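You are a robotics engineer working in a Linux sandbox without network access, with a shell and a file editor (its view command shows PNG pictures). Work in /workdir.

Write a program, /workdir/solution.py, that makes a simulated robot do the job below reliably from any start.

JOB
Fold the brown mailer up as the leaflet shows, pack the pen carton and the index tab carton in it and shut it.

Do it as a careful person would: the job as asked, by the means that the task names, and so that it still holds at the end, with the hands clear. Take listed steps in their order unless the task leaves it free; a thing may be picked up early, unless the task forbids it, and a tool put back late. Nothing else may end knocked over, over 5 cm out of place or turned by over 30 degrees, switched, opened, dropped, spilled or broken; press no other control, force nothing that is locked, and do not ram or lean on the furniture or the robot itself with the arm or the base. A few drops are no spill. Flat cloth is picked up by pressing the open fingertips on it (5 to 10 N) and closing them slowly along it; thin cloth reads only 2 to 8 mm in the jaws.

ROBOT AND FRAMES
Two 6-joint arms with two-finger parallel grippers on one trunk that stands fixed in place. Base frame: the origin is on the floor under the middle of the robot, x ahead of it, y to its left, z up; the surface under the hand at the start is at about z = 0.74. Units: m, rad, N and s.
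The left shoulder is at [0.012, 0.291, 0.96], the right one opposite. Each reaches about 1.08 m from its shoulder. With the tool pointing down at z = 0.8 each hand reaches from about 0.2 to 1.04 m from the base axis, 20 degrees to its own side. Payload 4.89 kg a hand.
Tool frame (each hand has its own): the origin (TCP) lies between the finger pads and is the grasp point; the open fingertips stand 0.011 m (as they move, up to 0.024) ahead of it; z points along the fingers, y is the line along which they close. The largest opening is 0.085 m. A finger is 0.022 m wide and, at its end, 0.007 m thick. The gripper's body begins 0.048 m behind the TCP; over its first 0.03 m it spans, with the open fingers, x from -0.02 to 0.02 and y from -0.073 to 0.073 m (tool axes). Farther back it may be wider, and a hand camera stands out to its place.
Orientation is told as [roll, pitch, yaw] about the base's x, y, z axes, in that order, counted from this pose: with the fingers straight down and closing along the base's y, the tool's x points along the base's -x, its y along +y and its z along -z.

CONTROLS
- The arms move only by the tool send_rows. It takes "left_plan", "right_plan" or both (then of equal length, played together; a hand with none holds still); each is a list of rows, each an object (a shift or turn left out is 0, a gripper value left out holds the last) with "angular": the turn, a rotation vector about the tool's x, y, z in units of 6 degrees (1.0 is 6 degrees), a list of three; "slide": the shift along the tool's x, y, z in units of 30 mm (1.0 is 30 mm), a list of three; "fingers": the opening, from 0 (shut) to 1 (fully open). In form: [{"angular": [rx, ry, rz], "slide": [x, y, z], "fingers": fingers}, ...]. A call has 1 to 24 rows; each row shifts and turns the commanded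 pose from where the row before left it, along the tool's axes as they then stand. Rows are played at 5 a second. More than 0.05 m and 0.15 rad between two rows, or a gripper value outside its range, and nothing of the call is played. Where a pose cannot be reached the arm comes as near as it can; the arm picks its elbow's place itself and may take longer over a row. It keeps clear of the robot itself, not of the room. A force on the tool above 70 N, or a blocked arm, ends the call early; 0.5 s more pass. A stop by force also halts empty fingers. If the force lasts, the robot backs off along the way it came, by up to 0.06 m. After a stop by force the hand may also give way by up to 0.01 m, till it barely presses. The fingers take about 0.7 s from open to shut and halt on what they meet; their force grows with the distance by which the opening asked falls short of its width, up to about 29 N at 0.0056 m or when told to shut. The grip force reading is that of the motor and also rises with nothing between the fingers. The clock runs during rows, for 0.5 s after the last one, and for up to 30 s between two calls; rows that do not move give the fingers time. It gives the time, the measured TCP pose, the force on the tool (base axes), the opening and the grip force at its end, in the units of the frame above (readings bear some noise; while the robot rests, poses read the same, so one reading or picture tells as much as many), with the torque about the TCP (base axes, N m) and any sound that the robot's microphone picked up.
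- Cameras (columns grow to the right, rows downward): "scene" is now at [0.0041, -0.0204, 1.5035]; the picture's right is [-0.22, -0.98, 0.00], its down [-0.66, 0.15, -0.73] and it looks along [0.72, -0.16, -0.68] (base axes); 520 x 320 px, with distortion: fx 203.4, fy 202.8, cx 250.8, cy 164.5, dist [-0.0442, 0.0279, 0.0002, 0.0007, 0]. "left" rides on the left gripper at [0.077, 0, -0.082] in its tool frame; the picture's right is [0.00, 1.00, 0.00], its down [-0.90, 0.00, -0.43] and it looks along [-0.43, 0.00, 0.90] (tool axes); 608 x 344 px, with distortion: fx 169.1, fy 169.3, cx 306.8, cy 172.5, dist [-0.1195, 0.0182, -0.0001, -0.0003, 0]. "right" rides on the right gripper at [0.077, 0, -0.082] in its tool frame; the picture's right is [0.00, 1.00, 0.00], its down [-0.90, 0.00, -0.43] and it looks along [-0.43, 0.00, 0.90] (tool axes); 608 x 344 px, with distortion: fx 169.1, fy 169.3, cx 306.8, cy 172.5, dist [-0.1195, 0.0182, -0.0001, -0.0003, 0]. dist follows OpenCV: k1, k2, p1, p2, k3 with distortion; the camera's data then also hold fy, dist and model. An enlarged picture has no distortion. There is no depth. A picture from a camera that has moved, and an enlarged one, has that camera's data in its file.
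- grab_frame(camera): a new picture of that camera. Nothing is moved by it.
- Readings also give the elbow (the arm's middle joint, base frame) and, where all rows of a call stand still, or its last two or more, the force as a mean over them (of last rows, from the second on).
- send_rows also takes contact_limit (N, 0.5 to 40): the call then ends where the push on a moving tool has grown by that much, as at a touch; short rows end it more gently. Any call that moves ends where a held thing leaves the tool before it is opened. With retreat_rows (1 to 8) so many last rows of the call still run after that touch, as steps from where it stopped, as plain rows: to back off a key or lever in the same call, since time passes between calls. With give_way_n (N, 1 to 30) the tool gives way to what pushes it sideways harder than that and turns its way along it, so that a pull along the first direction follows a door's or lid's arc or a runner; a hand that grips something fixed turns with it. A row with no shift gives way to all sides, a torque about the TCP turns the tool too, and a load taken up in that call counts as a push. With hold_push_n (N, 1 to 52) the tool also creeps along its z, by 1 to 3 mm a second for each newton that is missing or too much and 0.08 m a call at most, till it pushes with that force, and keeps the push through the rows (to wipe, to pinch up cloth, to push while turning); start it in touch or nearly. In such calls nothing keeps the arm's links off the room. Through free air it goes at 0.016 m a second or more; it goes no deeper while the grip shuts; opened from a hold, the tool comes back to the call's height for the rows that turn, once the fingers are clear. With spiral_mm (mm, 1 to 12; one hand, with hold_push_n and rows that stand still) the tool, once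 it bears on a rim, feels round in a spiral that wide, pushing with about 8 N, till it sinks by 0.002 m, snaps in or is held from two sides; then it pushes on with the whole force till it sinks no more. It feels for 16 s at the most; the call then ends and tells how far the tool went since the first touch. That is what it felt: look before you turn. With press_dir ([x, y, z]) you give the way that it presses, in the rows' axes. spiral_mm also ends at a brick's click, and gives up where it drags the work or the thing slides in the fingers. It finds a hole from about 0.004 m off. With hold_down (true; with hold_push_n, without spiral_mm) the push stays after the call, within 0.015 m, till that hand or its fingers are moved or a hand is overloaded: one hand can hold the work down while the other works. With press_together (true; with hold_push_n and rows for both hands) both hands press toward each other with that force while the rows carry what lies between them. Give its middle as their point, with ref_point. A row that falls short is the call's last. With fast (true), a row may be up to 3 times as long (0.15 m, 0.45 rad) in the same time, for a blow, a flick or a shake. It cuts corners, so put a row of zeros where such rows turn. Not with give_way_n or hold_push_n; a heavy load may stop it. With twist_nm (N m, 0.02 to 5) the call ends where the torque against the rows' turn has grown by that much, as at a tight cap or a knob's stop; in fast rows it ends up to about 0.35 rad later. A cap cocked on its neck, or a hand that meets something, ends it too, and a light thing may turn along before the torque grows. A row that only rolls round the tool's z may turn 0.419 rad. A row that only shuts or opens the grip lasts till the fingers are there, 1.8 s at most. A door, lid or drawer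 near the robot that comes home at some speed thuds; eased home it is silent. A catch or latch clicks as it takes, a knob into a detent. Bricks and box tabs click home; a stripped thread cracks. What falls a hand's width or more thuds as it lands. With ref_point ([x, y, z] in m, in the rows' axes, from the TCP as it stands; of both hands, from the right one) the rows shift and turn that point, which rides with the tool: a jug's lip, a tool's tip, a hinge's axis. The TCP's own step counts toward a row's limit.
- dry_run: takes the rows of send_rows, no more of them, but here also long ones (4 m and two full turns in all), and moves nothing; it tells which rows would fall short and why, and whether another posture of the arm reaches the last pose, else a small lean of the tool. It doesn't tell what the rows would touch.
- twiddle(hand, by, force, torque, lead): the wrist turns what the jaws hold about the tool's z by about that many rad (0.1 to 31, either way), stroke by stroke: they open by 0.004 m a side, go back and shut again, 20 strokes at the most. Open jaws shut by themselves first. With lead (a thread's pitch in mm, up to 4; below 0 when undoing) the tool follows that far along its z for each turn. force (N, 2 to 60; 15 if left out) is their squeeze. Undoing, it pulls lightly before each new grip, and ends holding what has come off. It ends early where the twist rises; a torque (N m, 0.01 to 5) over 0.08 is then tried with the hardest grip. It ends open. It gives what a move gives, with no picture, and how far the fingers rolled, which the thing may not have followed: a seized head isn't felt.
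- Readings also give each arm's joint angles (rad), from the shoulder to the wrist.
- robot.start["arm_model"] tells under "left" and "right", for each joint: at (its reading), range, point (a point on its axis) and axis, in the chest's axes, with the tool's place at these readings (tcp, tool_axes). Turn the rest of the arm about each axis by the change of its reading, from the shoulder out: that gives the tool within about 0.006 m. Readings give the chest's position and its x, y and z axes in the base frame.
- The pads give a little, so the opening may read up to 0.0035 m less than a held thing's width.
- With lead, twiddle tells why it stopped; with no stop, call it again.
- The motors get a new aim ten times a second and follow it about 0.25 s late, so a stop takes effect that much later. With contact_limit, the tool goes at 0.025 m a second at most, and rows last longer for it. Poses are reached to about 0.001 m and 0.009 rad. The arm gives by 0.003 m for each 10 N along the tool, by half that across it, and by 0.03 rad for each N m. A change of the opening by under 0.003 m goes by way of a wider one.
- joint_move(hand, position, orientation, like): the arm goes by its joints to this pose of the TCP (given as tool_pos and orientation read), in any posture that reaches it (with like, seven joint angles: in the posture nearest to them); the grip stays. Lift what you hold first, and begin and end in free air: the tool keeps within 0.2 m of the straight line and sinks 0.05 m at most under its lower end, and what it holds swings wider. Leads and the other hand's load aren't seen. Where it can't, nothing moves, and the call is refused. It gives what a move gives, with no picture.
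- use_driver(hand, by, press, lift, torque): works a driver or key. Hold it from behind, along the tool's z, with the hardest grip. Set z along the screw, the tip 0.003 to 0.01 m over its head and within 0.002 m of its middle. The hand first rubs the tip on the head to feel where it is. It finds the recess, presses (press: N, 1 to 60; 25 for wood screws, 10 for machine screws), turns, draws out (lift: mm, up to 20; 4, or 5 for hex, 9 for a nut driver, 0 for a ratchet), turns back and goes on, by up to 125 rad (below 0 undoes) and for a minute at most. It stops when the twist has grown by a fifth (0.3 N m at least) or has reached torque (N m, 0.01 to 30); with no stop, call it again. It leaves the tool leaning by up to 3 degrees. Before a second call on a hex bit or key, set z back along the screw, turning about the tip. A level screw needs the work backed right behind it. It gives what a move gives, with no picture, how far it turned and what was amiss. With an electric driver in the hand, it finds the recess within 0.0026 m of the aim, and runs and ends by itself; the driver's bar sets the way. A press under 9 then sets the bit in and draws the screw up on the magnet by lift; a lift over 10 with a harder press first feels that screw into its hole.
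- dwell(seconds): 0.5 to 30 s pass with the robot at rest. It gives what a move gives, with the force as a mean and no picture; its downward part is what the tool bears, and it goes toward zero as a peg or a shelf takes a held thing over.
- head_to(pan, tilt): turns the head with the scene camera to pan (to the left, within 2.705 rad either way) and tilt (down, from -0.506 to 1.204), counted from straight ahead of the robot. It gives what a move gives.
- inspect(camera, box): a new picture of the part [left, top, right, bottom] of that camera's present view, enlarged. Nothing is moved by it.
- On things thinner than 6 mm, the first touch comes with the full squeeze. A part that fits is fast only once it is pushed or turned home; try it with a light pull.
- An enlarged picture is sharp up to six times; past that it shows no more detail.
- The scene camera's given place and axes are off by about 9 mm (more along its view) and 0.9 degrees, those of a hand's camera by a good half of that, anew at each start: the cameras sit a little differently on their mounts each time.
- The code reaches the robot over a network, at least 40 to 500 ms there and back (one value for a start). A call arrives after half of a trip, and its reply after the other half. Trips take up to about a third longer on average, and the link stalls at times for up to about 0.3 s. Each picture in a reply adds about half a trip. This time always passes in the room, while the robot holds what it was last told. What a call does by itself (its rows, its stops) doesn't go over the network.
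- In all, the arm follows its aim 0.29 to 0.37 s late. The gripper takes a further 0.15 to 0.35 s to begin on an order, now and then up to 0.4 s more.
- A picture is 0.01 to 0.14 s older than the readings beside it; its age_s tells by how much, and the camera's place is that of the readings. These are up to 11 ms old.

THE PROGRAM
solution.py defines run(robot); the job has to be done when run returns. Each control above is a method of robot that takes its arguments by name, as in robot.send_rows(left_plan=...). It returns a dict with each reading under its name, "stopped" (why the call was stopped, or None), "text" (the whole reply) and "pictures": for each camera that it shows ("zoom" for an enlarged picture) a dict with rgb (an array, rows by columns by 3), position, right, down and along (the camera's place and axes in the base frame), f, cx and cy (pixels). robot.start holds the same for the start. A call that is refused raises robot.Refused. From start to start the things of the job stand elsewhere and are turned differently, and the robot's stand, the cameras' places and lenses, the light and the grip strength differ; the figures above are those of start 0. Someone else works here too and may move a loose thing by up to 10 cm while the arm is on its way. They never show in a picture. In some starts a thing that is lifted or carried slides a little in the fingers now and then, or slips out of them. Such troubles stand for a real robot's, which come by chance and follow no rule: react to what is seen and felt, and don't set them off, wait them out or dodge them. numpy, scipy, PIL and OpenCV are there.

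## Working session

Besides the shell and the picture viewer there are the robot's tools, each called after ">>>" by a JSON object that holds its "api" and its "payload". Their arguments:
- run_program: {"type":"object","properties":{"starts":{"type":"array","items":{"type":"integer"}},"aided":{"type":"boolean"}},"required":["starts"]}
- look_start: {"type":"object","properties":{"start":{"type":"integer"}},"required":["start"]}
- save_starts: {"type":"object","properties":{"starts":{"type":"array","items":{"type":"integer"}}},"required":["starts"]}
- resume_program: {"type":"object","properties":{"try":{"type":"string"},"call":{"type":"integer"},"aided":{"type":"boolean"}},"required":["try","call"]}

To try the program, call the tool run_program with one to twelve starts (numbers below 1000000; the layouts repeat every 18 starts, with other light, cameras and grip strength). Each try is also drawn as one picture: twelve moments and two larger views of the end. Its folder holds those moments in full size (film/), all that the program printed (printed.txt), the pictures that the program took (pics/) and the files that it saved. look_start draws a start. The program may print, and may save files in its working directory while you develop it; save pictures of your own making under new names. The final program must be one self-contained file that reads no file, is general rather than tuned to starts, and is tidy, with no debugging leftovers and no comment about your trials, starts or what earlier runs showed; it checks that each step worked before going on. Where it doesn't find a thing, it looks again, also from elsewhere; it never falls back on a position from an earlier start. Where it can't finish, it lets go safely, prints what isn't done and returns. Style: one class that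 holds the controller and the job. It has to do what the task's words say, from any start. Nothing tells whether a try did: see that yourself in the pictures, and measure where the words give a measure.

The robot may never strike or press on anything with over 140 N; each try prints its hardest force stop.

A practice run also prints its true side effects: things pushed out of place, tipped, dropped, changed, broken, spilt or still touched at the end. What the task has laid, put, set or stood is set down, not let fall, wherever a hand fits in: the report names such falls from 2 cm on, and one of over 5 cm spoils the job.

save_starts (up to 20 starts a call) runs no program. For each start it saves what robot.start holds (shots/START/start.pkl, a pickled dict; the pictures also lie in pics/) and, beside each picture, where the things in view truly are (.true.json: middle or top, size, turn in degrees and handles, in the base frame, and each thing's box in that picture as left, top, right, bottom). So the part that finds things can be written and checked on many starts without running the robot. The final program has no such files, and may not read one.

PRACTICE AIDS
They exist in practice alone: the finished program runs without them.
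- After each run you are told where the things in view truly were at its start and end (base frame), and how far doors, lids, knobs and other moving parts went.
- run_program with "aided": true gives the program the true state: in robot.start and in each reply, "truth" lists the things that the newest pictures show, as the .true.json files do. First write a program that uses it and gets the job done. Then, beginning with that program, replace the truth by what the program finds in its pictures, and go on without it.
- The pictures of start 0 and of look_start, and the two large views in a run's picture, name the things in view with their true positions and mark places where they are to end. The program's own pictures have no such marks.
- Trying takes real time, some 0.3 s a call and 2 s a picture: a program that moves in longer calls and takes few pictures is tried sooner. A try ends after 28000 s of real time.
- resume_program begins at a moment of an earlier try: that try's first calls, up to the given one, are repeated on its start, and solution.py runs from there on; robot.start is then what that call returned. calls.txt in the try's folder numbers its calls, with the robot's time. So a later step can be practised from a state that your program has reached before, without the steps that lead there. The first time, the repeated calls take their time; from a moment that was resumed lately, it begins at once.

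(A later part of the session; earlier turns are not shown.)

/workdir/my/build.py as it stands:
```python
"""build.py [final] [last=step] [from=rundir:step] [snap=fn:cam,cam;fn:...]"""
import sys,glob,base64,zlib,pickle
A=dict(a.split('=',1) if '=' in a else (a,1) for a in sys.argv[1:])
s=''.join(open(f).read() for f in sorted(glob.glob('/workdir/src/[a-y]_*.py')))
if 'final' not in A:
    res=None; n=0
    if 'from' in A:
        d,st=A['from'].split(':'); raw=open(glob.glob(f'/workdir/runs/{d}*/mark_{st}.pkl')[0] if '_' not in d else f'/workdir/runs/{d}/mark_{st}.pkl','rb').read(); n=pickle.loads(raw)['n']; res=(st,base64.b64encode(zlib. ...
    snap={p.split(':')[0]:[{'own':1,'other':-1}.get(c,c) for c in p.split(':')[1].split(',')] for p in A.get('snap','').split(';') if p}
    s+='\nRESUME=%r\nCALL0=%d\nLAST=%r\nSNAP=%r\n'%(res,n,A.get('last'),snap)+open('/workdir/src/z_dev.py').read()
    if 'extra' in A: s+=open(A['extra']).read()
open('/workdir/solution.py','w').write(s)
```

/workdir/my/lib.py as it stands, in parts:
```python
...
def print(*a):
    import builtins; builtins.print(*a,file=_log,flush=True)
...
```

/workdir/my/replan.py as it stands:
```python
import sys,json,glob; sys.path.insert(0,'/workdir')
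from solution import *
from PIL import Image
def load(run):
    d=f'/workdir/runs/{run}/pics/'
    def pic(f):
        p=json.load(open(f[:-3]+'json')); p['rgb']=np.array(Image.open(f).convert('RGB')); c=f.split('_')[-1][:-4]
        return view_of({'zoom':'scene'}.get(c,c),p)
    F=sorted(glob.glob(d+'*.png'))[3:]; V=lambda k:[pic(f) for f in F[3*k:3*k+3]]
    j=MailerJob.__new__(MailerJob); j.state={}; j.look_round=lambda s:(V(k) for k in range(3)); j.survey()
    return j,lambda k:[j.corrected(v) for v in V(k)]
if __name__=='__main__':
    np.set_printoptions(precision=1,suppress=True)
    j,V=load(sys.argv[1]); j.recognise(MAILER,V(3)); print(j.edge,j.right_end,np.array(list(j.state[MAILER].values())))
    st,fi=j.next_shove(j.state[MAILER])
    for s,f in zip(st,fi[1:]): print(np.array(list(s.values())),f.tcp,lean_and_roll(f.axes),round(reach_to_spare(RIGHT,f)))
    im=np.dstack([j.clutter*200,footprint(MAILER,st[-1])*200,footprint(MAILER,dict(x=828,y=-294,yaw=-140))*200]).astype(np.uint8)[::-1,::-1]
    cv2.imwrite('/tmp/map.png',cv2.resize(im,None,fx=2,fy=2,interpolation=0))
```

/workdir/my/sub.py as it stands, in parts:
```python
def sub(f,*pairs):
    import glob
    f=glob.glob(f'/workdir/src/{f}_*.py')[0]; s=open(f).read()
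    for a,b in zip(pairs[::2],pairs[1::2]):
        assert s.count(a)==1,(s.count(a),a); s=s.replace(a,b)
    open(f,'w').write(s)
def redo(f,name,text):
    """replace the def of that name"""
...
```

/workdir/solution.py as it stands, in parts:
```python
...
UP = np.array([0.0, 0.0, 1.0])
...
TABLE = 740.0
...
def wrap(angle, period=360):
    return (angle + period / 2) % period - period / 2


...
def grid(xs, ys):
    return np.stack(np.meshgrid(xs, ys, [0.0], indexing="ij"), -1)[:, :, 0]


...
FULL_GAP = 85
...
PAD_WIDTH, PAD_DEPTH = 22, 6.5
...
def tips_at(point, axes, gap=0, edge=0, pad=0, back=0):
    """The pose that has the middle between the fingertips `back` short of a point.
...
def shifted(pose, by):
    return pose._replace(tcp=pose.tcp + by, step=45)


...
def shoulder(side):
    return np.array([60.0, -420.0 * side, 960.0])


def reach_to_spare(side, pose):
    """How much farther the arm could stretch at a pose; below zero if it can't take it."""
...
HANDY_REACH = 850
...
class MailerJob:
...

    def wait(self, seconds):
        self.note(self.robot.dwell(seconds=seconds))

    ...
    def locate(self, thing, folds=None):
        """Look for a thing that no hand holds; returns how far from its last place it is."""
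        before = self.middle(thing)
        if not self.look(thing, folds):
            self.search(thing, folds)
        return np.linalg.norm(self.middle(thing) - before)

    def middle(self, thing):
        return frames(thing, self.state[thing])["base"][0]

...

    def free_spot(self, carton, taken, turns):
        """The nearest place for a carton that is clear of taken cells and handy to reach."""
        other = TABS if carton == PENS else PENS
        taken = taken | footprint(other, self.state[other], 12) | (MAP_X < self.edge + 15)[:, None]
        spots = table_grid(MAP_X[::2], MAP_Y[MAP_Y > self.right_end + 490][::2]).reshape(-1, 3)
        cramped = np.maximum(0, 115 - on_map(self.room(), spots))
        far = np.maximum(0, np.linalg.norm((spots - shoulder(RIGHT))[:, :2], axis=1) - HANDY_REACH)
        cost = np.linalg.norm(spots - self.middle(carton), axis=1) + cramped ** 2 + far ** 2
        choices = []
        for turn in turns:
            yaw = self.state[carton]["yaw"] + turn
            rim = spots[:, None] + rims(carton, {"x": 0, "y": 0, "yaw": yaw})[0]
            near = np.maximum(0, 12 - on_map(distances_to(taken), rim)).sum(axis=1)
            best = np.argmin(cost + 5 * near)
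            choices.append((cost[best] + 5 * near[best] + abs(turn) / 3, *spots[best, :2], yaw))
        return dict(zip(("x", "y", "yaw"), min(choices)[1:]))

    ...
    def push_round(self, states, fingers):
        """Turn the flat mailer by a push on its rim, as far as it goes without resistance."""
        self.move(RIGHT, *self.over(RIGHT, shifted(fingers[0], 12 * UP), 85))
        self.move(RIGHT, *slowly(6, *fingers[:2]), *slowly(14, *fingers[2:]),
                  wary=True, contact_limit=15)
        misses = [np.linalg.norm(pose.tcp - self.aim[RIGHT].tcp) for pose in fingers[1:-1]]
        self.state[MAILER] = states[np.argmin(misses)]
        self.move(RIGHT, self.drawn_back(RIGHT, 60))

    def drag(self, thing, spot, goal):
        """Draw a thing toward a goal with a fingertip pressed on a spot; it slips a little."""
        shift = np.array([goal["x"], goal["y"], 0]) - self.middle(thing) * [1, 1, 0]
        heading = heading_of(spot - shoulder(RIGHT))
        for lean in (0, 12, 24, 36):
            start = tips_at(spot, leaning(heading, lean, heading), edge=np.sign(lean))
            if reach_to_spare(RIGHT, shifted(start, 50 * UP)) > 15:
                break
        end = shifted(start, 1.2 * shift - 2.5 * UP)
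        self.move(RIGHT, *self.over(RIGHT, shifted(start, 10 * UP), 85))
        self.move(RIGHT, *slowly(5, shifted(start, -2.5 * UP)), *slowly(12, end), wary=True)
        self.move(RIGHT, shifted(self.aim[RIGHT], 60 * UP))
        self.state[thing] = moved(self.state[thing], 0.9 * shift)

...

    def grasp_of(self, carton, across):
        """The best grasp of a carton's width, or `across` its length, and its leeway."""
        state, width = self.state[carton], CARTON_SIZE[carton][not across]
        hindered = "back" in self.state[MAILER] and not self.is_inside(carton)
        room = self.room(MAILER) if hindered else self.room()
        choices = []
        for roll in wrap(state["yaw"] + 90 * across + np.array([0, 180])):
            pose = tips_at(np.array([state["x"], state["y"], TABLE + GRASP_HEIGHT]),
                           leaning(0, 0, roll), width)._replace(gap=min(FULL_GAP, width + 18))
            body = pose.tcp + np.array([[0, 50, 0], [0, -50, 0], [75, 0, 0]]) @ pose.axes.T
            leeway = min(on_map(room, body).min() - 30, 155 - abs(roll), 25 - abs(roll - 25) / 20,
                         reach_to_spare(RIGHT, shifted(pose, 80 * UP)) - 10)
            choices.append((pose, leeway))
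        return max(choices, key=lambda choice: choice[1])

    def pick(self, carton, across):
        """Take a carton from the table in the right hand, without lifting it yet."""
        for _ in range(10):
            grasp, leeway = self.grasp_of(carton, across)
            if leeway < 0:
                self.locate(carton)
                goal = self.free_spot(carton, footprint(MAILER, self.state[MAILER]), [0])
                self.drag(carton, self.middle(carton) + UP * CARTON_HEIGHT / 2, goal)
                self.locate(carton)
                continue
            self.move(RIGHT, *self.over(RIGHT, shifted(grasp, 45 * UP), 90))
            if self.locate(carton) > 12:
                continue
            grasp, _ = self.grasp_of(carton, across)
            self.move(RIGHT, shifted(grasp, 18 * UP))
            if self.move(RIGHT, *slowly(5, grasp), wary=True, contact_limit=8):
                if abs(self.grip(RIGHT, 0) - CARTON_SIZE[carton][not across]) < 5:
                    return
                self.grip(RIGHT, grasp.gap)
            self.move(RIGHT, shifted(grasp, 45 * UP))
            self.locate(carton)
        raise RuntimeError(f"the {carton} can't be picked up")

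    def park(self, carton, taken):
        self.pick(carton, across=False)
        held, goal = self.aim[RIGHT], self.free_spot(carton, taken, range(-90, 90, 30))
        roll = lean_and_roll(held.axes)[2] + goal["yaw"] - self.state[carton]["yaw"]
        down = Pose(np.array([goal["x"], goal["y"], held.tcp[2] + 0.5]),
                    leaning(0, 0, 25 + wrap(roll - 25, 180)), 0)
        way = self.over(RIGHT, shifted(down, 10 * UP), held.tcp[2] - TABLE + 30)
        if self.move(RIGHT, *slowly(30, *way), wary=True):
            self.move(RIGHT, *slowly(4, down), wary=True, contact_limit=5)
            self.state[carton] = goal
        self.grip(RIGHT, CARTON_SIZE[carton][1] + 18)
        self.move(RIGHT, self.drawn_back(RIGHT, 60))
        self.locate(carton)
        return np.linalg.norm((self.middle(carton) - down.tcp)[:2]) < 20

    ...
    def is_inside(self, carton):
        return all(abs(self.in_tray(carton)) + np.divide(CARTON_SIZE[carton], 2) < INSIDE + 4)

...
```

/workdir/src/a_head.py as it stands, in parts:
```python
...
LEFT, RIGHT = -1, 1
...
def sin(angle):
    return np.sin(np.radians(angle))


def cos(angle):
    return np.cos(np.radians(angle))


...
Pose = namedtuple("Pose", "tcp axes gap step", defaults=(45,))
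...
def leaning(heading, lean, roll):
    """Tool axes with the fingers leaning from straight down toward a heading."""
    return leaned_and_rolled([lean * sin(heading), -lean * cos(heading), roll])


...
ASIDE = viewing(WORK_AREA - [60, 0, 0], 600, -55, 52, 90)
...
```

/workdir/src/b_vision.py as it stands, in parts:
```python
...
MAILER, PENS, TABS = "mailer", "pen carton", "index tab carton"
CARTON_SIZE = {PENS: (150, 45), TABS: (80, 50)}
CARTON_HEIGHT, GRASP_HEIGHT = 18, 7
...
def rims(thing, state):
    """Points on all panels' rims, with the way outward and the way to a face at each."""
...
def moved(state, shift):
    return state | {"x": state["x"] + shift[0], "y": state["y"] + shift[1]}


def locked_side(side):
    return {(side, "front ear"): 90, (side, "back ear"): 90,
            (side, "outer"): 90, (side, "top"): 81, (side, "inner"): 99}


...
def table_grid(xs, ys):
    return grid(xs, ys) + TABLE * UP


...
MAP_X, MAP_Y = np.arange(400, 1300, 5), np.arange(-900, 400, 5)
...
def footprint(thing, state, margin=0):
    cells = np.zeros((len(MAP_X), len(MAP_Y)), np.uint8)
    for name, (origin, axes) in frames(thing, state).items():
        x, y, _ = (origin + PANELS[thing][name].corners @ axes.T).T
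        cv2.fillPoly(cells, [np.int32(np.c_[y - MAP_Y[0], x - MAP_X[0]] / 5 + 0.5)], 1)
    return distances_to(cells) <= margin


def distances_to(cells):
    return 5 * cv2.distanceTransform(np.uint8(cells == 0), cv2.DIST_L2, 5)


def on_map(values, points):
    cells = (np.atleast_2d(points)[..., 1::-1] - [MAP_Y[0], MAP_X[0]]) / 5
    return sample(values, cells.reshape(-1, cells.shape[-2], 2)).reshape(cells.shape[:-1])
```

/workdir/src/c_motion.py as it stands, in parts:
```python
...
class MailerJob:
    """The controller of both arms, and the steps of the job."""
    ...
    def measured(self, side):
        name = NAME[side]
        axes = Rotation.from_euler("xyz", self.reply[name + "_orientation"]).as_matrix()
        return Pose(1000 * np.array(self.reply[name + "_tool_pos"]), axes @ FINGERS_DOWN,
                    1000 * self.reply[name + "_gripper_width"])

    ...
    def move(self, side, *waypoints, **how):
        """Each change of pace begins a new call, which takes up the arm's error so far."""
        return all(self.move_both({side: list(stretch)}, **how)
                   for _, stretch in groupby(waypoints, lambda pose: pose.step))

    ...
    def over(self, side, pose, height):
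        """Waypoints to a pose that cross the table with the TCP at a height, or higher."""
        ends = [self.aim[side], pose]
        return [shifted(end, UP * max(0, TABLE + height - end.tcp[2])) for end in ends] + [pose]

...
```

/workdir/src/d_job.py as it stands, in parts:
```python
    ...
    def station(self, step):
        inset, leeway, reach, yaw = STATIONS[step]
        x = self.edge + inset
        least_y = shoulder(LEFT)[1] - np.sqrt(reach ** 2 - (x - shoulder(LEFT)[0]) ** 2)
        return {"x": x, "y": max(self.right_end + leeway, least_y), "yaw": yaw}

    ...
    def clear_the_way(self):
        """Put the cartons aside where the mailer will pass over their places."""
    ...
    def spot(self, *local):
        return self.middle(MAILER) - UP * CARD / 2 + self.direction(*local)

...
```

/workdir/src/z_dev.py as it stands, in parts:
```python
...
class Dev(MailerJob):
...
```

View /tmp/a.png

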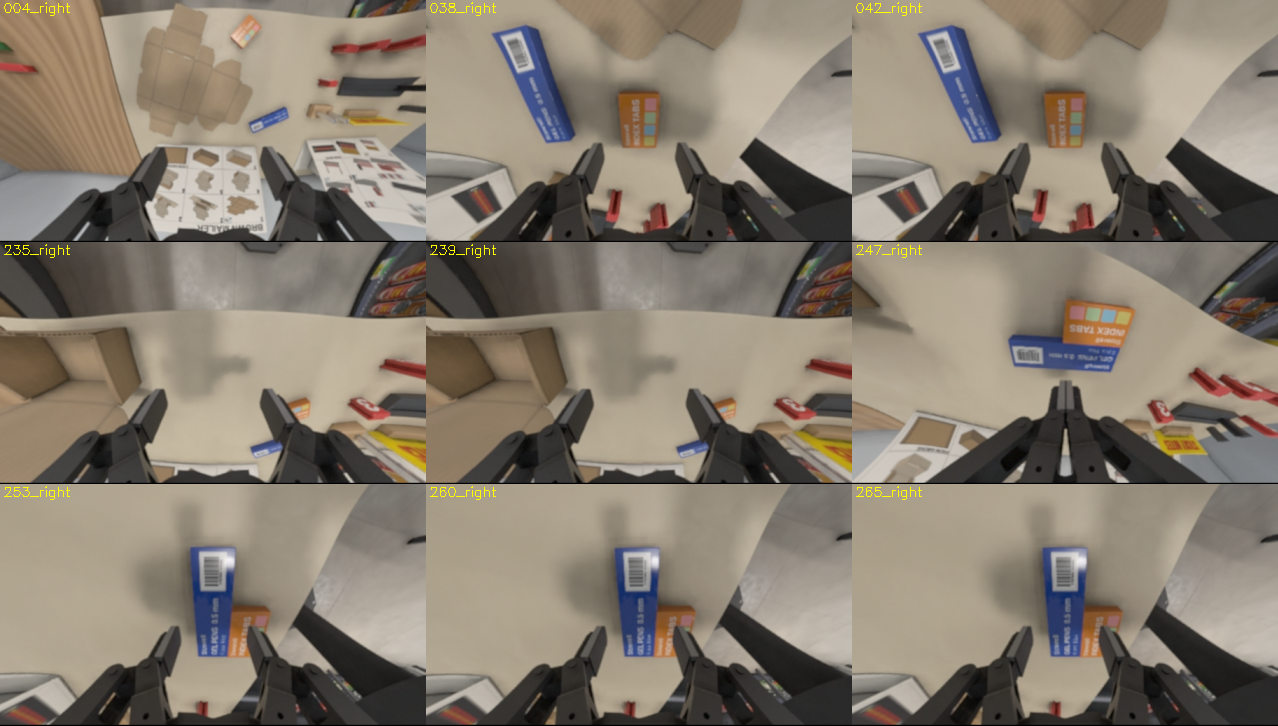

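View /tmp/b.png

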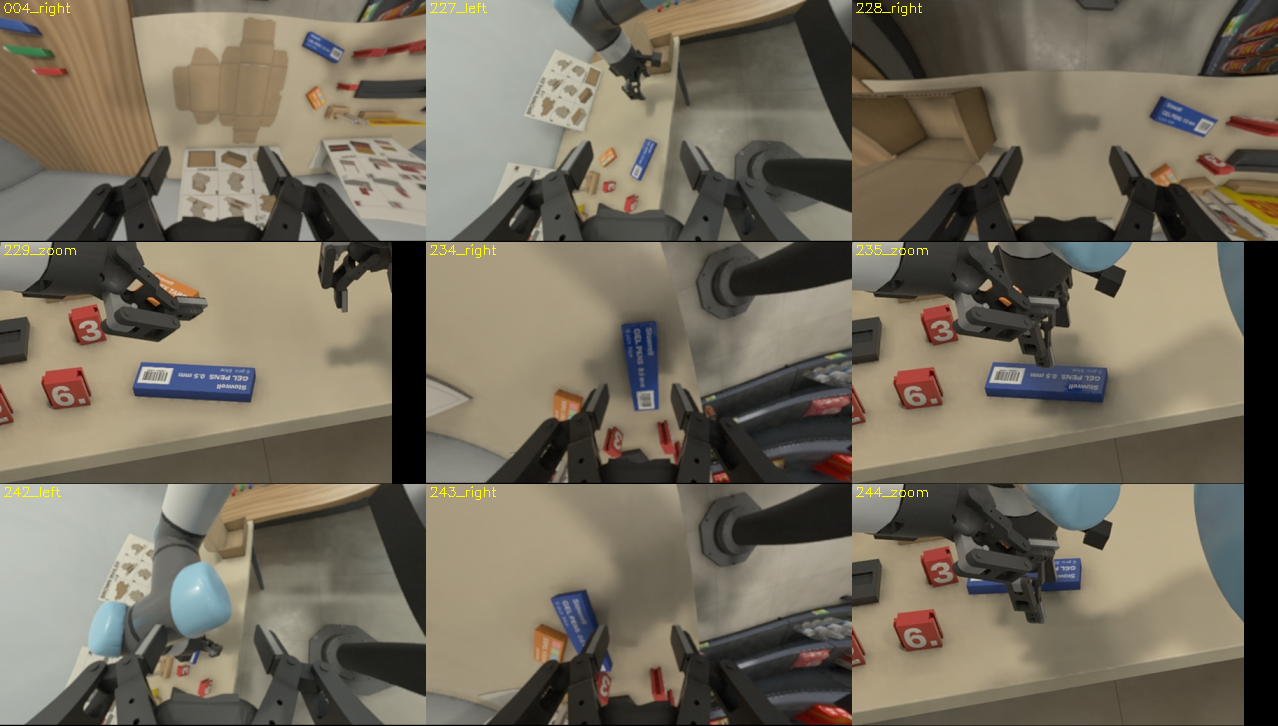

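```bash
cd /workdir && cat > my/x_p74.py <<'E'

def run(robot):
    s = MailerJob(robot) if 'scene' in robot.start['pictures'] else Dev(robot)
    print(ASIDE.tcp, ASIDE.axes[:, 2], s.measured(LEFT).tcp, robot.start['left_elbow'])
    g = Pose(np.array([765.1, 45.3, 768.6 + 45]), leaning(0, 0, 80.5), 68)
    try:
        s.move(RIGHT, *s.over(RIGHT, g, 90))
    except RuntimeError as e:
        print(e)
    print(s.reply['text'])
E
python my/build.py extra=my/x_p74.py; cat src/z_dev.py | head -80; grep -n "def footprint" -A14 src/b_vision.py; grep -n "def rims" -A22 src/b_vision.py; grep -n "def on_map" -A8 src/b_vision.py;  grep -n "def distances_to" -A5 src/b_vision.py; grep -n "def moved" -A5 src/b_vision.py; grep -n "MAP_X\|CARTON_SIZE =\|GRASP_HEIGHT\|^LIFT" src/b_vision.py
```

```text
# DEV ------------------------------------------------------------------------------------
import builtins, pickle, base64, zlib, sys, traceback, time
_log = open('log.txt', 'w')
def log(*a): builtins.print(*a, file=_log, flush=True)
TN = {'front': 'front wall', 'back': 'back wall', 'lid': 'lid', 'tuck': 'tuck flap'}
for _s in NAME:
    for _k, _n in (('front ear',) * 2, ('back ear',) * 2, ('wing', 'lid wing'), ('outer', 'outer wall'), ('top', 'wall top'), ('inner', 'inner wall')):
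        TN[_s, _k] = NAME[_s] + ' ' + _n
class Spy:
    def __init__(s, r):
        s.r = r; s.n = CALL0; s.Refused = r.Refused; s.T = {}; s.now = {}; s.start = dict(r.start); s.note(r.start)
        if 'scene' not in s.start.get('pictures', {}): s.start['pictures'] = s.grab_frame(camera='scene')['pictures']
    def note(s, r):
        for t in r.get('truth', []): s.T[t['name']] = s.now[t['name']] = t
        return r
    def __getattr__(s, k):
        def f(**kw):
            s.n += 1
            if k == 'send_rows': s.now = {}
            return s.note(getattr(s.r, k)(**kw))
        return f
def where():
    fs = [f for f in traceback.extract_stack()[:-2] if f.name not in ('move', 'move_both', 'grip', 'look', 'locate', 'recognise', 'send', 'f', '<genexpr>', 'insist', 'track', 'look_into_tray')]
    return '%s:%d' % (fs[-1].name, fs[-1].lineno)
_fit = fit; FITS = []
def fit(*a):
    r = _fit(*a); FITS.append(r); return r
class Dev(MailerJob):
    shown = {}
    def true_state(s, thing):
        N = s.robot.now
        if thing != MAILER:
            t = N.get(thing)
            return t and {'x': t['centre'][0] * 1e3, 'y': t['centre'][1] * 1e3, 'z': t['centre'][2] * 1e3 - 749, 'yaw': t['yaw'], 'tilt': t['tilt']}
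        m = N.get('brown mailer')
        if not m: return None
        A = [0j]; B = [complex(*m['centre'][:2])]
        for k, p in (('back wall', 53.9j), ('front wall', -53.9j), ('left outer wall', -93.1), ('right outer wall', 93.1)):
            if 'brown mailer ' + k in N: A.append(p); B.append(complex(*N['brown mailer ' + k]['pivot'][:2]))
        A = np.array(A); B = np.array(B) * 1e3
        yaw = np.angle(((B - B.mean()) * (A - A.mean()).conj()).sum() + 3500 * np.exp(1j * np.radians(m['yaw'])))
        o = B.mean() - np.exp(1j * yaw) * A.mean()
        return {'x': o.real, 'y': o.imag, 'yaw': np.degrees(yaw), 'tilt': m['tilt']} | {k: s.robot.T['brown mailer ' + n]['now'] for k, n in TN.items() if 'brown mailer ' + n in s.robot.T}
    def changes(s):
        o = []
        for k, t in s.robot.T.items():
            if 'now' in t and k.startswith('brown') and abs(t['now'] - s.shown.get(k, 0)) > 1.5:
                s.shown[k] = t['now']; o.append(''.join(w[0] for w in k.split()[2:]) + '=%.0f' % t['now'])
        m = s.true_state(MAILER)
        for c in CARTON_SIZE:
            t = s.true_state(c)
            if t and m:
                p = np.array([t['x'] - m['x'], t['y'] - m['y'], 0]) @ turned(UP * m['yaw']); ins = abs(p[0]) < 90 and abs(p[1]) < 55
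                p = np.array([p[0], p[1], wrap(t['yaw'] - m['yaw'], 180)] if ins else [t['x'], t['y'], t['yaw']])
                if t['z'] < 25 and abs(p - s.shown.get(c, 999)).max() > 2.5: s.shown[c] = p; o.append('%s%s(%.0f,%.0f,%.0f)' % (c[:3].upper(), 'in' if ins else '', *p))
        return ' '.join(o)
    def send(s, rows, **k):
        super().send(rows, **k); n = s.robot.n; w = where(); o = []
        for h in NAME:
            if h in rows or s.force(h) > 4:
                o.append('%s%s F%.0f w%.0f' % (NAME[h][0].upper(), ' e' + ','.join('%.0f' % v for v in e) if np.linalg.norm(e := s.measured(h).tcp - s.aim[h].tcp) > 2.5 else '', s.force(h), s.measured(h).gap))
        if w.split(':')[0] in SNAP:
            for c in SNAP[w.split(':')[0]]:
                if c == 'zoom':
                    u = project(s.overview, s.middle(MAILER) + 60 * UP); s.robot.inspect(camera='scene', box=[int(v) for v in (u[0] - 50, u[1] - 31, u[0] + 50, u[1] + 31)])
                else: s.robot.grab_frame(camera=NAME[list(rows)[0] * c] if c in NAME else c)
        log('[%d %.0fs]' % (n, s.reply['time_s']), w, *o, s.changes(), *[l[:200] for l in s.reply['text'].split('\n') if 'joints allow' not in l and not l.startswith(('left_', 'right_', 'time_s', 'chest', 'head '))], (s.reply['stopped'] or '')[:70])
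    def recognise(s, thing, views, folds=None, span=130):
        FITS.clear(); g = s.state[thing]; ok = super().recognise(thing, views, folds, span)
        pickle.dump(dict(thing=thing, guess=g, folds=folds, span=span, truth=s.true_state(thing), mounts=s.mounts, tint=s.card_tint, where=where(), n=s.robot.n, state=s.state), open('look%03d.pkl' % s.robot.n, 'wb'))
        s.report(thing, folds, ok); return ok
    def report(s, thing, folds=None, ok=True):
        st = s.state[thing]; t = s.true_state(thing)
        log('  SEE[%d]' % s.robot.n, where(), thing[:3], 'ok' if ok else 'NO', *['%d/%d' % (len(f.matched), len(f.expected)) for f in FITS], '(%.0f,%.0f,%.0f)' % (st['x'], st['y'], st['yaw']),
            'err %.1f %.1f %.1f' % (st['x'] - t['x'], st['y'] - t['y'], wrap(st['yaw'] - t['yaw'], 360 if thing == MAILER else 180)) + (' tilt%d' % t['tilt'] if t['tilt'] else '') if t else '',
            *['%s=%.0f%s' % (k if isinstance(k, str) else k[1], st.get(k, 0), '(%.0f)' % t[k] if t and k in t else '') for k in folds or ()], '|', s.changes())
    def confirm(s, *rivals):
        st = dict(s.state[MAILER]); r = super().confirm(*rivals); o = []
324:def footprint(thing, state, margin=0):
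325-    cells = np.zeros((len(MAP_X), len(MAP_Y)), np.uint8)
326-    for name, (origin, axes) in frames(thing, state).items():
327-        x, y, _ = (origin + PANELS[thing][name].corners @ axes.T).T
328-        cv2.fillPoly(cells, [np.int32(np.c_[y - MAP_Y[0], x - MAP_X[0]] / 5 + 0.5)], 1)
329-    return distances_to(cells) <= margin
330-
331-
332-def distances_to(cells):
333-    return 5 * cv2.distanceTransform(np.uint8(cells == 0), cv2.DIST_L2, 5)
334-
335-
336-def on_map(values, points):
337-    cells = (np.atleast_2d(points)[..., 1::-1] - [MAP_Y[0], MAP_X[0]]) / 5
338-    return sample(values, cells.reshape(-1, cells.shape[-2], 2)).reshape(cells.shape[:-1])
79:def rims(thing, state):
80-    """Points on all panels' rims, with the way outward and the way to a face at each."""
81-    result = []
82-    for name, (origin, axes) in frames(thing, state).items():
83-        part = PANELS[thing][name]
84-        to_face = np.tile(axes[:, 2] * part.thickness / 2, (len(part.rim), 1))
85-        result.append([origin + part.rim @ axes.T, part.outward @ axes.T, to_face])
86-    return np.concatenate(result, axis=1)
87-
88-
89-def moved(state, shift):
90-    return state | {"x": state["x"] + shift[0], "y": state["y"] + shift[1]}
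91-
92-
93-def locked_side(side):
94-    return {(side, "front ear"): 90, (side, "back ear"): 90,
95-            (side, "outer"): 90, (side, "top"): 81, (side, "inner"): 99}
96-
97-
98-def sweep(fold, radius):
99-    """Where the middle of the shut fingertips is, out from a hinge and ahead, to fold a flap."""
100-    off = (CARD / 2 + PAD_DEPTH * np.sign(cos(fold))) * np.sqrt(abs(cos(fold)))
101-    return radius * cos(fold) + CARD / 2 * sin(fold), radius * sin(fold) - off
336:def on_map(values, points):
337-    cells = (np.atleast_2d(points)[..., 1::-1] - [MAP_Y[0], MAP_X[0]]) / 5
338-    return sample(values, cells.reshape(-1, cells.shape[-2], 2)).reshape(cells.shape[:-1])
339-
340-
332:def distances_to(cells):
333-    return 5 * cv2.distanceTransform(np.uint8(cells == 0), cv2.DIST_L2, 5)
334-
335-
336-def on_map(values, points):
337-    cells = (np.atleast_2d(points)[..., 1::-1] - [MAP_Y[0], MAP_X[0]]) / 5
89:def moved(state, shift):
90-    return state | {"x": state["x"] + shift[0], "y": state["y"] + shift[1]}
91-
92-
93-def locked_side(side):
94-    return {(side, "front ear"): 90, (side, "back ear"): 90,
9:CARTON_SIZE = {PENS: (150, 45), TABS: (80, 50)}
10:CARTON_HEIGHT, GRASP_HEIGHT = 18, 7
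14:LIFT = 80
316:MAP_X, MAP_Y = np.arange(400, 1300, 5), np.arange(-900, 400, 5)
320:    tint = sample(view.tint, project(view, table_grid(MAP_X, MAP_Y)), -9.0)
325:    cells = np.zeros((len(MAP_X), len(MAP_Y)), np.uint8)
328:        cv2.fillPoly(cells, [np.int32(np.c_[y - MAP_Y[0], x - MAP_X[0]] / 5 + 0.5)], 1)
337:    cells = (np.atleast_2d(points)[..., 1::-1] - [MAP_Y[0], MAP_X[0]]) / 5
```

>>> {"api": "resume_program", "payload": {"try": "070_start74", "call": 209}}

```text
start 74: the program crashed; ended at 409 s after 0 calls; force stops 0; side effects: none; picture: runs/071_start74/film.png
truly, at the start (base frame, m): brown mailer middle [0.828, -0.207, 0.741], turned 178.0 degrees; pen carton middle [0.671, 0.025, 0.749], turned 74.0 degrees; brown mailer inside top [0.828, -0.211, 0.743], turned 178.0 degrees; index tab carton middle [0.845, 0.051, 0.749], turned -134.0 degrees; figure two block middle [0.67, 0.272, 0.765], turned -84.0 degrees; figure six block middle [0.68, 0.182, 0.765], turned -93.0 degrees; figure three block middle [0.79, 0.157, 0.765], turned -85.0 degrees; word block middle [0.67, 0.382, 0.765], turned -92.0 degrees; grooved post middle [0.9, 0.201, 0.798], turned -180.0 degrees; grooved post middle [0.9, 0.149, 0.798], turned -180.0 degrees; sign foot middle [0.8, 0.38, 0.771], turned -90.0 degrees; post holder middle [0.9, 0.175, 0.755], turned -90.0 degrees; brown mailer right inner wall middle [0.637, -0.202, 0.741], turned to 0.0 degrees (shut 90.0, open 0.0); brown mailer right wall top middle [0.67, -0.203, 0.741], turned to 0.0 degrees (shut 90.0, open 0.0); figure eight block middle [0.665, 0.492, 0.765], turned -95.0 degrees; offer board middle [0.926, 0.4, 0.785], turned -90.0 degrees
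truly, at the end (base frame, m): brown mailer middle [0.664, -0.453, 0.741], turned -90.0 degrees; pen carton middle [0.764, 0.047, 0.749], turned 81.0 degrees; brown mailer inside top [0.668, -0.453, 0.743], turned -90.0 degrees; index tab carton middle [0.845, 0.051, 0.749], turned -134.0 degrees; figure six block middle [0.68, 0.182, 0.765], turned -93.0 degrees; figure three block middle [0.79, 0.157, 0.765], turned -85.0 degrees; figure two block middle [0.67, 0.272, 0.765], turned -84.0 degrees; grooved post middle [0.9, 0.149, 0.798], turned -180.0 degrees; post holder middle [0.9, 0.175, 0.755], turned -90.0 degrees; grooved post middle [0.9, 0.201, 0.798], turned -180.0 degrees; word block middle [0.67, 0.382, 0.765], turned -92.0 degrees; brown mailer left lid wing middle [0.731, -0.349, 0.855], turned to 0.2 degrees (shut 90.0, open 0.0); brown mailer left outer wall middle [0.665, -0.359, 0.772], turned to 89.6 degrees (shut 90.0, open 0.0); brown mailer left wall top middle [0.665, -0.363, 0.803], turned to 79.3 degrees (shut 90.0, open 0.0); brown mailer left back ear middle [0.698, -0.363, 0.773], turned to 89.6 degrees (shut 90.0, open 0.0); brown mailer left front ear middle [0.633, -0.363, 0.771], turned to 89.5 degrees (shut 90.0, open 0.0)
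truly, parts that move: brown mailer right inner wall turns from 90 (shut) to 0 (open) degrees: 0 at the start, 0 to 109.9 on the way, 98 at the end; brown mailer right wall top turns from 90 (shut) to 0 (open) degrees: 0 at the start, 0 to 90.6 on the way, 81.2 at the end; brown mailer lid turns from 90 (shut) to 0 (open) degrees: -0 at the start, -0 to 0.7 on the way, 0.1 at the end; brown mailer back wall turns from 90 (shut) to 0 (open) degrees: -0 at the start, -0 to 146.6 on the way, 83.9 at the end; brown mailer right lid wing turns from 90 (shut) to 0 (open) degrees: 0 at the start, 0 to 0.3 on the way, 0.3 at the end; brown mailer tuck flap turns from 90 (shut) to 0 (open) degrees: -0 at the start, -0 to -0 on the way, -0 at the end; brown mailer left lid wing turns from 90 (shut) to 0 (open) degrees: 0 at the start, 0 to 0.3 on the way, 0.2 at the end; brown mailer right back ear turns from 90 (shut) to 0 (open) degrees: 0 at the start, -27.9 to 157.5 on the way, 89.5 at the end
Traceback (most recent call last):
  File "solution.py", line 1638, in run
    s = MailerJob(robot) if 'scene' in robot.start['pictures'] else Dev(robot)
                                                                    ~~~^^^^^^^
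  File "solution.py", line 509, in __init__
    self.overview = view_of("scene", robot.start["pictures"]["scene"])
                                     ~~~~~~~~~~~~~~~~~~~~~~~^^^^^^^^^
KeyError: 'scene'
```

```bash
cd /workdir && sed -i "s/    s = MailerJob(robot) if.*/    s = Dev(Spy(robot))/" my/x_p74.py && python my/build.py extra=my/x_p74.py && wc -l solution_070.py
```

```text
1523 solution_070.py
```

>>> {"api": "resume_program", "payload": {"try": "070_start74", "call": 209}}

```text
start 74: the program ran to its end; ended at 411 s after 2 calls; force stops 0; side effects: none; picture: runs/072_start74/film.png
truly, at the start (base frame, m): brown mailer middle [0.828, -0.207, 0.741], turned 178.0 degrees; pen carton middle [0.671, 0.025, 0.749], turned 74.0 degrees; brown mailer inside top [0.828, -0.211, 0.743], turned 178.0 degrees; index tab carton middle [0.845, 0.051, 0.749], turned -134.0 degrees; figure two block middle [0.67, 0.272, 0.765], turned -84.0 degrees; figure six block middle [0.68, 0.182, 0.765], turned -93.0 degrees; figure three block middle [0.79, 0.157, 0.765], turned -85.0 degrees; word block middle [0.67, 0.382, 0.765], turned -92.0 degrees; grooved post middle [0.9, 0.201, 0.798], turned -180.0 degrees; grooved post middle [0.9, 0.149, 0.798], turned -180.0 degrees; sign foot middle [0.8, 0.38, 0.771], turned -90.0 degrees; post holder middle [0.9, 0.175, 0.755], turned -90.0 degrees; brown mailer right inner wall middle [0.637, -0.202, 0.741], turned to 0.0 degrees (shut 90.0, open 0.0); brown mailer right wall top middle [0.67, -0.203, 0.741], turned to 0.0 degrees (shut 90.0, open 0.0); figure eight block middle [0.665, 0.492, 0.765], turned -95.0 degrees; offer board middle [0.926, 0.4, 0.785], turned -90.0 degrees
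truly, at the end (base frame, m): brown mailer middle [0.664, -0.453, 0.741], turned -90.0 degrees; pen carton middle [0.764, 0.047, 0.749], turned 81.0 degrees; brown mailer inside top [0.668, -0.453, 0.743], turned -90.0 degrees; index tab carton middle [0.845, 0.051, 0.749], turned -134.0 degrees; figure six block middle [0.68, 0.182, 0.765], turned -93.0 degrees; figure three block middle [0.79, 0.157, 0.765], turned -85.0 degrees; figure two block middle [0.67, 0.272, 0.765], turned -84.0 degrees; grooved post middle [0.9, 0.149, 0.798], turned -180.0 degrees; post holder middle [0.9, 0.175, 0.755], turned -90.0 degrees; grooved post middle [0.9, 0.201, 0.798], turned -180.0 degrees; brown mailer left lid wing middle [0.731, -0.349, 0.855], turned to 0.2 degrees (shut 90.0, open 0.0); brown mailer left outer wall middle [0.665, -0.359, 0.772], turned to 89.6 degrees (shut 90.0, open 0.0); brown mailer left wall top middle [0.665, -0.363, 0.803], turned to 79.3 degrees (shut 90.0, open 0.0); sign foot middle [0.8, 0.38, 0.771], turned -90.0 degrees
truly, parts that move: brown mailer right inner wall turns from 90 (shut) to 0 (open) degrees: 0 at the start, 0 to 0 on the way, 0 at the end; brown mailer right wall top turns from 90 (shut) to 0 (open) degrees: 0 at the start, 0 to 0 on the way, 0 at the end; brown mailer left lid wing turns from 90 (shut) to 0 (open) degrees: 0.2 at the start, 0.2 to 0.2 on the way, 0.2 at the end; brown mailer left outer wall turns from 90 (shut) to 0 (open) degrees: 89.6 at the start, 89.6 to 89.6 on the way, 89.6 at the end; brown mailer left wall top turns from 90 (shut) to 0 (open) degrees: 79.3 at the start, 79.3 to 79.3 on the way, 79.3 at the end
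[ 525.08230227    8.30833516 1070.85113156] [ 0.4519844  -0.64550062 -0.61566148] [ 525.    10.4 1069.7] [0.0898, 0.4038, 1.3853]
the right arm doesn't reach
time_s: 410.4
left_tool_pos: [0.525, 0.0104, 1.0697]
left_orientation: [-0.634, 0.705, 1.334]
left_force: [0.4, 0.9, -0.5]
left_wrist_torque: [0.01, 0.01, -0.01]
left_gripper_width: 0.0848
left_grasp_force: 0.0
left_joint angles: [0.305, 0.077, 0.0, 2.142, 3.016, 1.07, 2.094]
left_elbow: [0.0898, 0.4038, 1.3853]
right_tool_pos: [0.6696, 0.0243, 0.8134]
right_orientation: [0.004, 0.004, 1.279]
right_force: [0.5, 0.5, -0.7]
right_wrist_torque: [0.04, -0.01, -0.02]
right_gripper_width: 0.0631
right_grasp_force: 0.0
right_joint angles: [0.452, 0.803, 0.0, 1.302, 2.1, 1.571, -0.829]
right_elbow: [0.3328, -0.2793, 1.2544]
right hand out of reach, approached as far as the arm can: row 1 (row 1: the arm would meet the other arm; short by 0.017 m and 0.0 rad)
right joints allow a turn about the tool's z of: [3.84, -2.094]
chest position: [-0.0001, -0.0, 0.96]
chest axes: [[1.0, 0.0, 0.0], [0.0, 1.0, 0.0], [0.0, 0.0, 1.0]]
head pan, tilt: [-0.197, 0.806]
```

```bash
cd /workdir && cat my/sub.py && sed -n 1,20p src/b_vision.py && PYTHONPATH=my python - <<'E'
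from sub import *
sub('b','CARTON_HEIGHT, GRASP_HEIGHT =','OTHER = {PENS: TABS, TABS: PENS}\nCARTON_HEIGHT, GRASP_HEIGHT =')
sub('c','''    def wait(self, seconds):''','''    def make_way(self, *poses):
        """Take the idle left hand farther aside if the right arm needs the room for some poses."""
        aside = shifted(ASIDE, [0, max(pose.tcp[1] for pose in poses) + 150, 0])
        if aside.tcp[1] > self.aim[LEFT].tcp[1] + 20:
            self.move(LEFT, aside)

    def wait(self, seconds):''')
redo('d','free_spot','''    def free_spot(self, carton, taken):
        """The nearest place for a carton that is clear of taken cells and handy to reach."""
        other = OTHER[carton]
        taken = taken | footprint(other, self.state[other], 12) | (MAP_X < self.edge + 15)[:, None]
        spots = table_grid(MAP_X[::2], MAP_Y[MAP_Y > self.right_end + 490][::2]).reshape(-1, 3)
        cramped = np.maximum(0, 115 - on_map(self.room(), spots))
        far = np.maximum(0, np.linalg.norm((spots - shoulder(RIGHT))[:, :2], axis=1) - HANDY_REACH)
        cost = np.linalg.norm(spots - self.middle(carton), axis=1) + cramped ** 2 + far ** 2
        choices = []
        for turn in range(-90, 90, 30):
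            yaw = self.state[carton]["yaw"] + turn
            rim = spots[:, None] + rims(carton, {"x": 0, "y": 0, "yaw": yaw})[0]
            near = np.maximum(0, 12 - on_map(distances_to(taken), rim)).sum(axis=1)
            best = np.argmin(cost + 5 * near)
            choices.append((cost[best] + 5 * near[best] + abs(turn) / 3, *spots[best, :2], yaw))
        return dict(zip(("x", "y", "yaw"), min(choices)[1:]))
''')
sub('d','''        self.move(RIGHT, *self.over(RIGHT, shifted(fingers[0], 12 * UP), 85))''','''        self.make_way(*fingers)
        self.move(RIGHT, *self.over(RIGHT, shifted(fingers[0], 12 * UP), 85))''',
'''        self.move(RIGHT, *self.over(RIGHT, shifted(start, 10 * UP), 85))''','''        self.make_way(start, end)
        self.move(RIGHT, *self.over(RIGHT, shifted(start, 10 * UP), 85))''',
'self.free_spot(carton, taken, range(-90, 90, 30))','self.free_spot(carton, taken)',
'''        way = self.over(RIGHT, shifted(down, 10 * UP), held''','''        self.make_way(down)
        way = self.over(RIGHT, shifted(down, 10 * UP), held''')
redo('d','grasp_of','''    def grasp_of(self, carton, across, shift=(0, 0)):
        """The best grasp of a carton's width, or `across` its length, and its leeway."""
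        state, width = moved(self.state[carton], shift), CARTON_SIZE[carton][not across]
        outside = not self.is_inside(carton)
        room = self.room(MAILER) if outside and "back" in self.state[MAILER] else self.room()
        finger_room = self.room(OTHER[carton]) if outside else room
        choices = []
        for roll in wrap(state["yaw"] + 90 * across + np.array([0, 180])):
            pose = tips_at(np.array([state["x"], state["y"], TABLE + GRASP_HEIGHT]),
                           leaning(0, 0, roll), width)._replace(gap=min(FULL_GAP, width + 18))
            body = pose.tcp + np.array([[0, 50, 0], [0, -50, 0], [75, 0, 0]]) @ pose.axes.T
            corners = grid([-1, 1], [-1, 1]) * [PAD_WIDTH / 2, pose.gap / 2 + PAD_DEPTH, 0]
            leeway = min(on_map(room, body).min() - 30, 155 - abs(roll), 25 - abs(roll - 25) / 20,
                         on_map(finger_room, pose.tcp + corners @ pose.axes.T).min() - 8,
                         reach_to_spare(RIGHT, shifted(pose, 80 * UP)) - 10)
            choices.append((pose, leeway))
        return max(choices, key=lambda choice: choice[1])

    def better_place(self, carton, across):
        """The nearest place to which a carton slides unhindered and where it can be gripped."""
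        def cost(shift):
            way = rims(carton, state)[0] + np.linspace(0.2, 1.2, 6)[:, None, None] * shift
            leeway = min(self.grasp_of(carton, across, shift)[1], way[-1, :, 0].mean() - brink)
            return np.linalg.norm(shift) + 20 * (max(0, 20 - leeway) + np.sum(on_map(room, way) < 1))

        state, room, brink = self.state[carton], self.room(MAILER, OTHER[carton]), self.edge + 45
        shifts = grid(np.arange(-200, 101, 20), np.arange(-200, 101, 20)).reshape(-1, 3)
        return moved(state, min(shifts, key=cost))
''')
sub('d','''                goal = self.free_spot(carton, footprint(MAILER, self.state[MAILER]), [0])
''','''                goal = self.better_place(carton, across)
''','''            self.move(RIGHT, *self.over(RIGHT, shifted(grasp, 45 * UP), 90))''','''            self.make_way(grasp)
            self.move(RIGHT, *self.over(RIGHT, shifted(grasp, 45 * UP), 90))''',
'''            self.move(RIGHT, shifted(grasp, 45 * UP))
            self.locate(carton)
''','''            self.move(RIGHT, shifted(grasp, 45 * UP))
            if self.locate(carton) < 12 and not self.is_inside(OTHER[carton]):
                self.locate(OTHER[carton])
''')
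E
python my/build.py final; awk 'length>100' solution.py; diff solution_070.py solution.py | head -120; grep -n "ASIDE" solution.py
```

```text
def sub(f,*pairs):
    import glob
    f=glob.glob(f'/workdir/src/{f}_*.py')[0]; s=open(f).read()
    for a,b in zip(pairs[::2],pairs[1::2]):
        assert s.count(a)==1,(s.count(a),a); s=s.replace(a,b)
    open(f,'w').write(s)
def redo(f,name,text):
    """replace the def of that name"""
    import glob,re
    f=glob.glob(f'/workdir/src/{f}_*.py')[0]; s=open(f).read()
    m=re.search(r'^( *)def %s\('%name,s,re.M); ind=len(m.group(1))
    e=re.compile(r'\n+(?=^ {0,%d}\S)|\n*\Z'%ind,re.M).search(s,m.end())
    s=s[:m.start()]+text.strip('\n')+s[e.start():] if text.strip() else s[:m.start()]+s[e.end():]
    open(f,'w').write(s)
# ---------------------------------------------------------------------------- the things
#
# A thing is a tree of flat panels. Its state is a dict of its "x", "y" and "yaw" on the
# table and of the fold of each panel. A panel's frame has its origin on its hinge, and its
# axes are those of the mailer as long as that lies flat.

Panel = namedtuple("Panel", "parent hinge corners rim outward thickness")
MAILER, PENS, TABS = "mailer", "pen carton", "index tab carton"
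CARTON_SIZE = {PENS: (150, 45), TABS: (80, 50)}
CARTON_HEIGHT, GRASP_HEIGHT = 18, 7
CARD = 3
WALL_X, WALL_HEIGHT = 89.5, 64.2
INSIDE = np.array([84.7, 52.4])
LIFT = 80


def panel(parent, hinge, outline, thickness=CARD):
    outline = np.array(outline, np.float32)
    if cv2.contourArea(outline, oriented=True) < 0:
        outline = outline[::-1]
            return np.linalg.norm(shift) + 20 * (max(0, 20 - leeway) + np.sum(on_map(room, way) < 1))
166a167
> OTHER = {PENS: TABS, TABS: PENS}
614a616,621
>     def make_way(self, *poses):
>         """Take the idle left hand farther aside if the right arm needs the room for some poses."""
>         aside = shifted(ASIDE, [0, max(pose.tcp[1] for pose in poses) + 150, 0])
>         if aside.tcp[1] > self.aim[LEFT].tcp[1] + 20:
>             self.move(LEFT, aside)
> 
829c836
<     def free_spot(self, carton, taken, turns):
---
>     def free_spot(self, carton, taken):
831c838
<         other = TABS if carton == PENS else PENS
---
>         other = OTHER[carton]
838c845
<         for turn in turns:
---
>         for turn in range(-90, 90, 30):
861a869
>         self.make_way(*fingers)
877a886
>         self.make_way(start, end)
885c894
<     def grasp_of(self, carton, across):
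---
>     def grasp_of(self, carton, across, shift=(0, 0)):
887,889c896,899
<         state, width = self.state[carton], CARTON_SIZE[carton][not across]
<         hindered = "back" in self.state[MAILER] and not self.is_inside(carton)
<         room = self.room(MAILER) if hindered else self.room()
---
>         state, width = moved(self.state[carton], shift), CARTON_SIZE[carton][not across]
>         outside = not self.is_inside(carton)
>         room = self.room(MAILER) if outside and "back" in self.state[MAILER] else self.room()
>         finger_room = self.room(OTHER[carton]) if outside else room
894a905
>             corners = grid([-1, 1], [-1, 1]) * [PAD_WIDTH / 2, pose.gap / 2 + PAD_DEPTH, 0]
895a907
>                          on_map(finger_room, pose.tcp + corners @ pose.axes.T).min() - 8,
899a912,922
>     def better_place(self, carton, across):
>         """The nearest place to which a carton slides unhindered and where it can be gripped."""
>         def cost(shift):
>             way = rims(carton, state)[0] + np.linspace(0.2, 1.2, 6)[:, None, None] * shift
>             leeway = min(self.grasp_of(carton, across, shift)[1], way[-1, :, 0].mean() - brink)
>             return np.linalg.norm(shift) + 20 * (max(0, 20 - leeway) + np.sum(on_map(room, way) < 1))
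> 
>         state, room, brink = self.state[carton], self.room(MAILER, OTHER[carton]), self.edge + 45
>         shifts = grid(np.arange(-200, 101, 20), np.arange(-200, 101, 20)).reshape(-1, 3)
>         return moved(state, min(shifts, key=cost))
> 
906c929
<                 goal = self.free_spot(carton, footprint(MAILER, self.state[MAILER]), [0])
---
>                 goal = self.better_place(carton, across)
909a933
>             self.make_way(grasp)
920c944,945
<             self.locate(carton)
---
>             if self.locate(carton) < 12 and not self.is_inside(OTHER[carton]):
>                 self.locate(OTHER[carton])
925c950
<         held, goal = self.aim[RIGHT], self.free_spot(carton, taken, range(-90, 90, 30))
---
>         held, goal = self.aim[RIGHT], self.free_spot(carton, taken)
928a954
>         self.make_way(down)
149:ASIDE = viewing(WORK_AREA - [60, 0, 0], 600, -55, 52, 90)
618:        aside = shifted(ASIDE, [0, max(pose.tcp[1] for pose in poses) + 150, 0])
1117:            self.move(LEFT, shifted(self.aim[LEFT], [-30, 50, 200]), ASIDE)
1357:        self.move_both({LEFT: [ASIDE], RIGHT: [self.over_tray()._replace(gap=FULL_GAP)]})
1523:        self.move(LEFT, ASIDE)
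```

```bash
cd /workdir && PYTHONPATH=my python - <<'E'
from sub import *
sub('d','''            return np.linalg.norm(shift) + 20 * (max(0, 20 - leeway) + np.sum(on_map(room, way) < 1))
''','''            brushing = np.sum(on_map(room, way) < 1)
            return np.linalg.norm(shift) + 20 * (max(0, 20 - leeway) + brushing)
''')
E
python my/build.py final; nproc
cat > my/mc_drag.py <<'E'
import sys,time,glob,pickle,os; sys.path.insert(0,'/workdir/my')
os.environ['OMP_NUM_THREADS']='1'
from replan import *
cv2.setNumThreads(1)
from multiprocessing import Pool
runs={}
for r in sorted(glob.glob('/workdir/runs/06[67]_*')+glob.glob('/workdir/runs/070_*')): runs[int(r.split('start')[-1])%18]=os.path.basename(r)
def one(L):
    rng=np.random.default_rng(L); j,V=load(runs[L]); out=[]
    def park(c,swept): j.state[c]=j.free_spot(c,swept); return True
    j.park=park; j.clear_the_way()
    j.state[MAILER]=j.station('packing')|{'back':88,'front':88}|locked_side(1)|locked_side(-1)
    base=dict(j.state); n=drags=0; T=0
    for t in range(30):
        j.state=dict(base); c=(PENS,TABS)[t%2]; ac=c==TABS
        if ac: j.state[PENS]=dict(zip('xy',j.spot(0,29,0)),yaw=-90)
        if t>1:
            a=rng.uniform(0,360); j.state[c]=moved(base[c],rng.uniform(50,100)*np.array([cos(a),sin(a)])); j.state[c]['yaw']+=rng.uniform(-20,20)
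            R=rims(c,j.state[c])[0]
            if on_map(j.room(MAILER,OTHER[c]),R).min()<3 or R[:,0].min()<j.edge: continue
        n+=1; s0=j.state[c]
        for k in range(4):
            g,l=j.grasp_of(c,ac)
            if l>=0: break
            drags+=1; t0=time.time(); goal=j.better_place(c,ac); T=time.time()-t0; s=j.state[c]
            sh=np.array([goal['x']-s['x'],goal['y']-s['y'],0]); way=rims(c,s)[0]+np.linspace(0.05,1.12,20)[:,None,None]*sh
            br=int((on_map(j.room(MAILER,OTHER[c]),way)<1).sum(axis=1).max())
            j.state[c]=moved(s,1.12*sh)
            if br>1 or k: out.append(f'   {c[:3]} t{t} k{k} from {s["x"]:.0f},{s["y"]:.0f},{s["yaw"]:.0f} l={l:.0f} shift {sh[:2]} brush {br}')
        else: out.append('   STUCK')
    return f'L{L} {runs[L]} n={n} drags={drags} {T:.1f}s '+' '.join('%s(%.0f,%.0f,%.0f)'%(c[:3],*[base[c][k] for k in ("x","y","yaw")]) for c in CARTON_SIZE)+''.join('\n'+o for o in out)
with Pool(4) as p:
    for o in p.imap(one,sorted(runs)): print(o,flush=True)
E
timeout 560 python my/mc_drag.py
```

```text
2
L0 070_start72 n=26 drags=14 2.6s pen(762,46,57) ind(951,-36,-11)
L1 070_start73 n=28 drags=11 3.0s pen(943,-134,-64) ind(800,-135,-72)
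L2 070_start74 n=18 drags=4 2.6s pen(670,24,74) ind(845,50,46)
L3 070_start75 n=28 drags=14 3.2s pen(770,-55,-31) ind(966,-39,-28)
L4 070_start76 n=13 drags=6 2.3s pen(820,-45,-46) ind(939,-35,78)
L5 070_start77 n=26 drags=16 2.6s pen(820,-40,-17) ind(1038,-155,-83)
L6 070_start78 n=23 drags=7 2.5s pen(706,4,69) ind(960,-91,-25)
L7 070_start79 n=27 drags=9 2.6s pen(750,-60,-52) ind(896,-56,4)
L8 070_start80 n=26 drags=4 2.5s pen(740,-70,-20) ind(903,-121,-4)
L9 070_start81 n=22 drags=3 2.5s pen(670,-55,-67) ind(772,-99,-63)
L10 070_start82 n=22 drags=4 2.7s pen(690,-45,39) ind(868,-23,-90)
L11 066_start65 n=29 drags=14 2.5s pen(777,-87,3) ind(933,-110,24)
L12 066_start48 n=20 drags=3 2.7s pen(916,-196,3) ind(842,-99,6)
L13 066_start49 n=22 drags=6 2.6s pen(693,24,72) ind(867,56,-45)
L14 066_start50 n=23 drags=14 2.8s pen(885,-19,-79) ind(967,-96,-88)
L15 066_start51 n=23 drags=13 2.3s pen(764,42,-60) ind(955,-76,-44)
L16 066_start52 n=28 drags=18 1.1s pen(757,33,-9) ind(959,-63,65)
L17 070_start71 n=27 drags=17 1.2s pen(833,23,72) ind(973,16,19)
```

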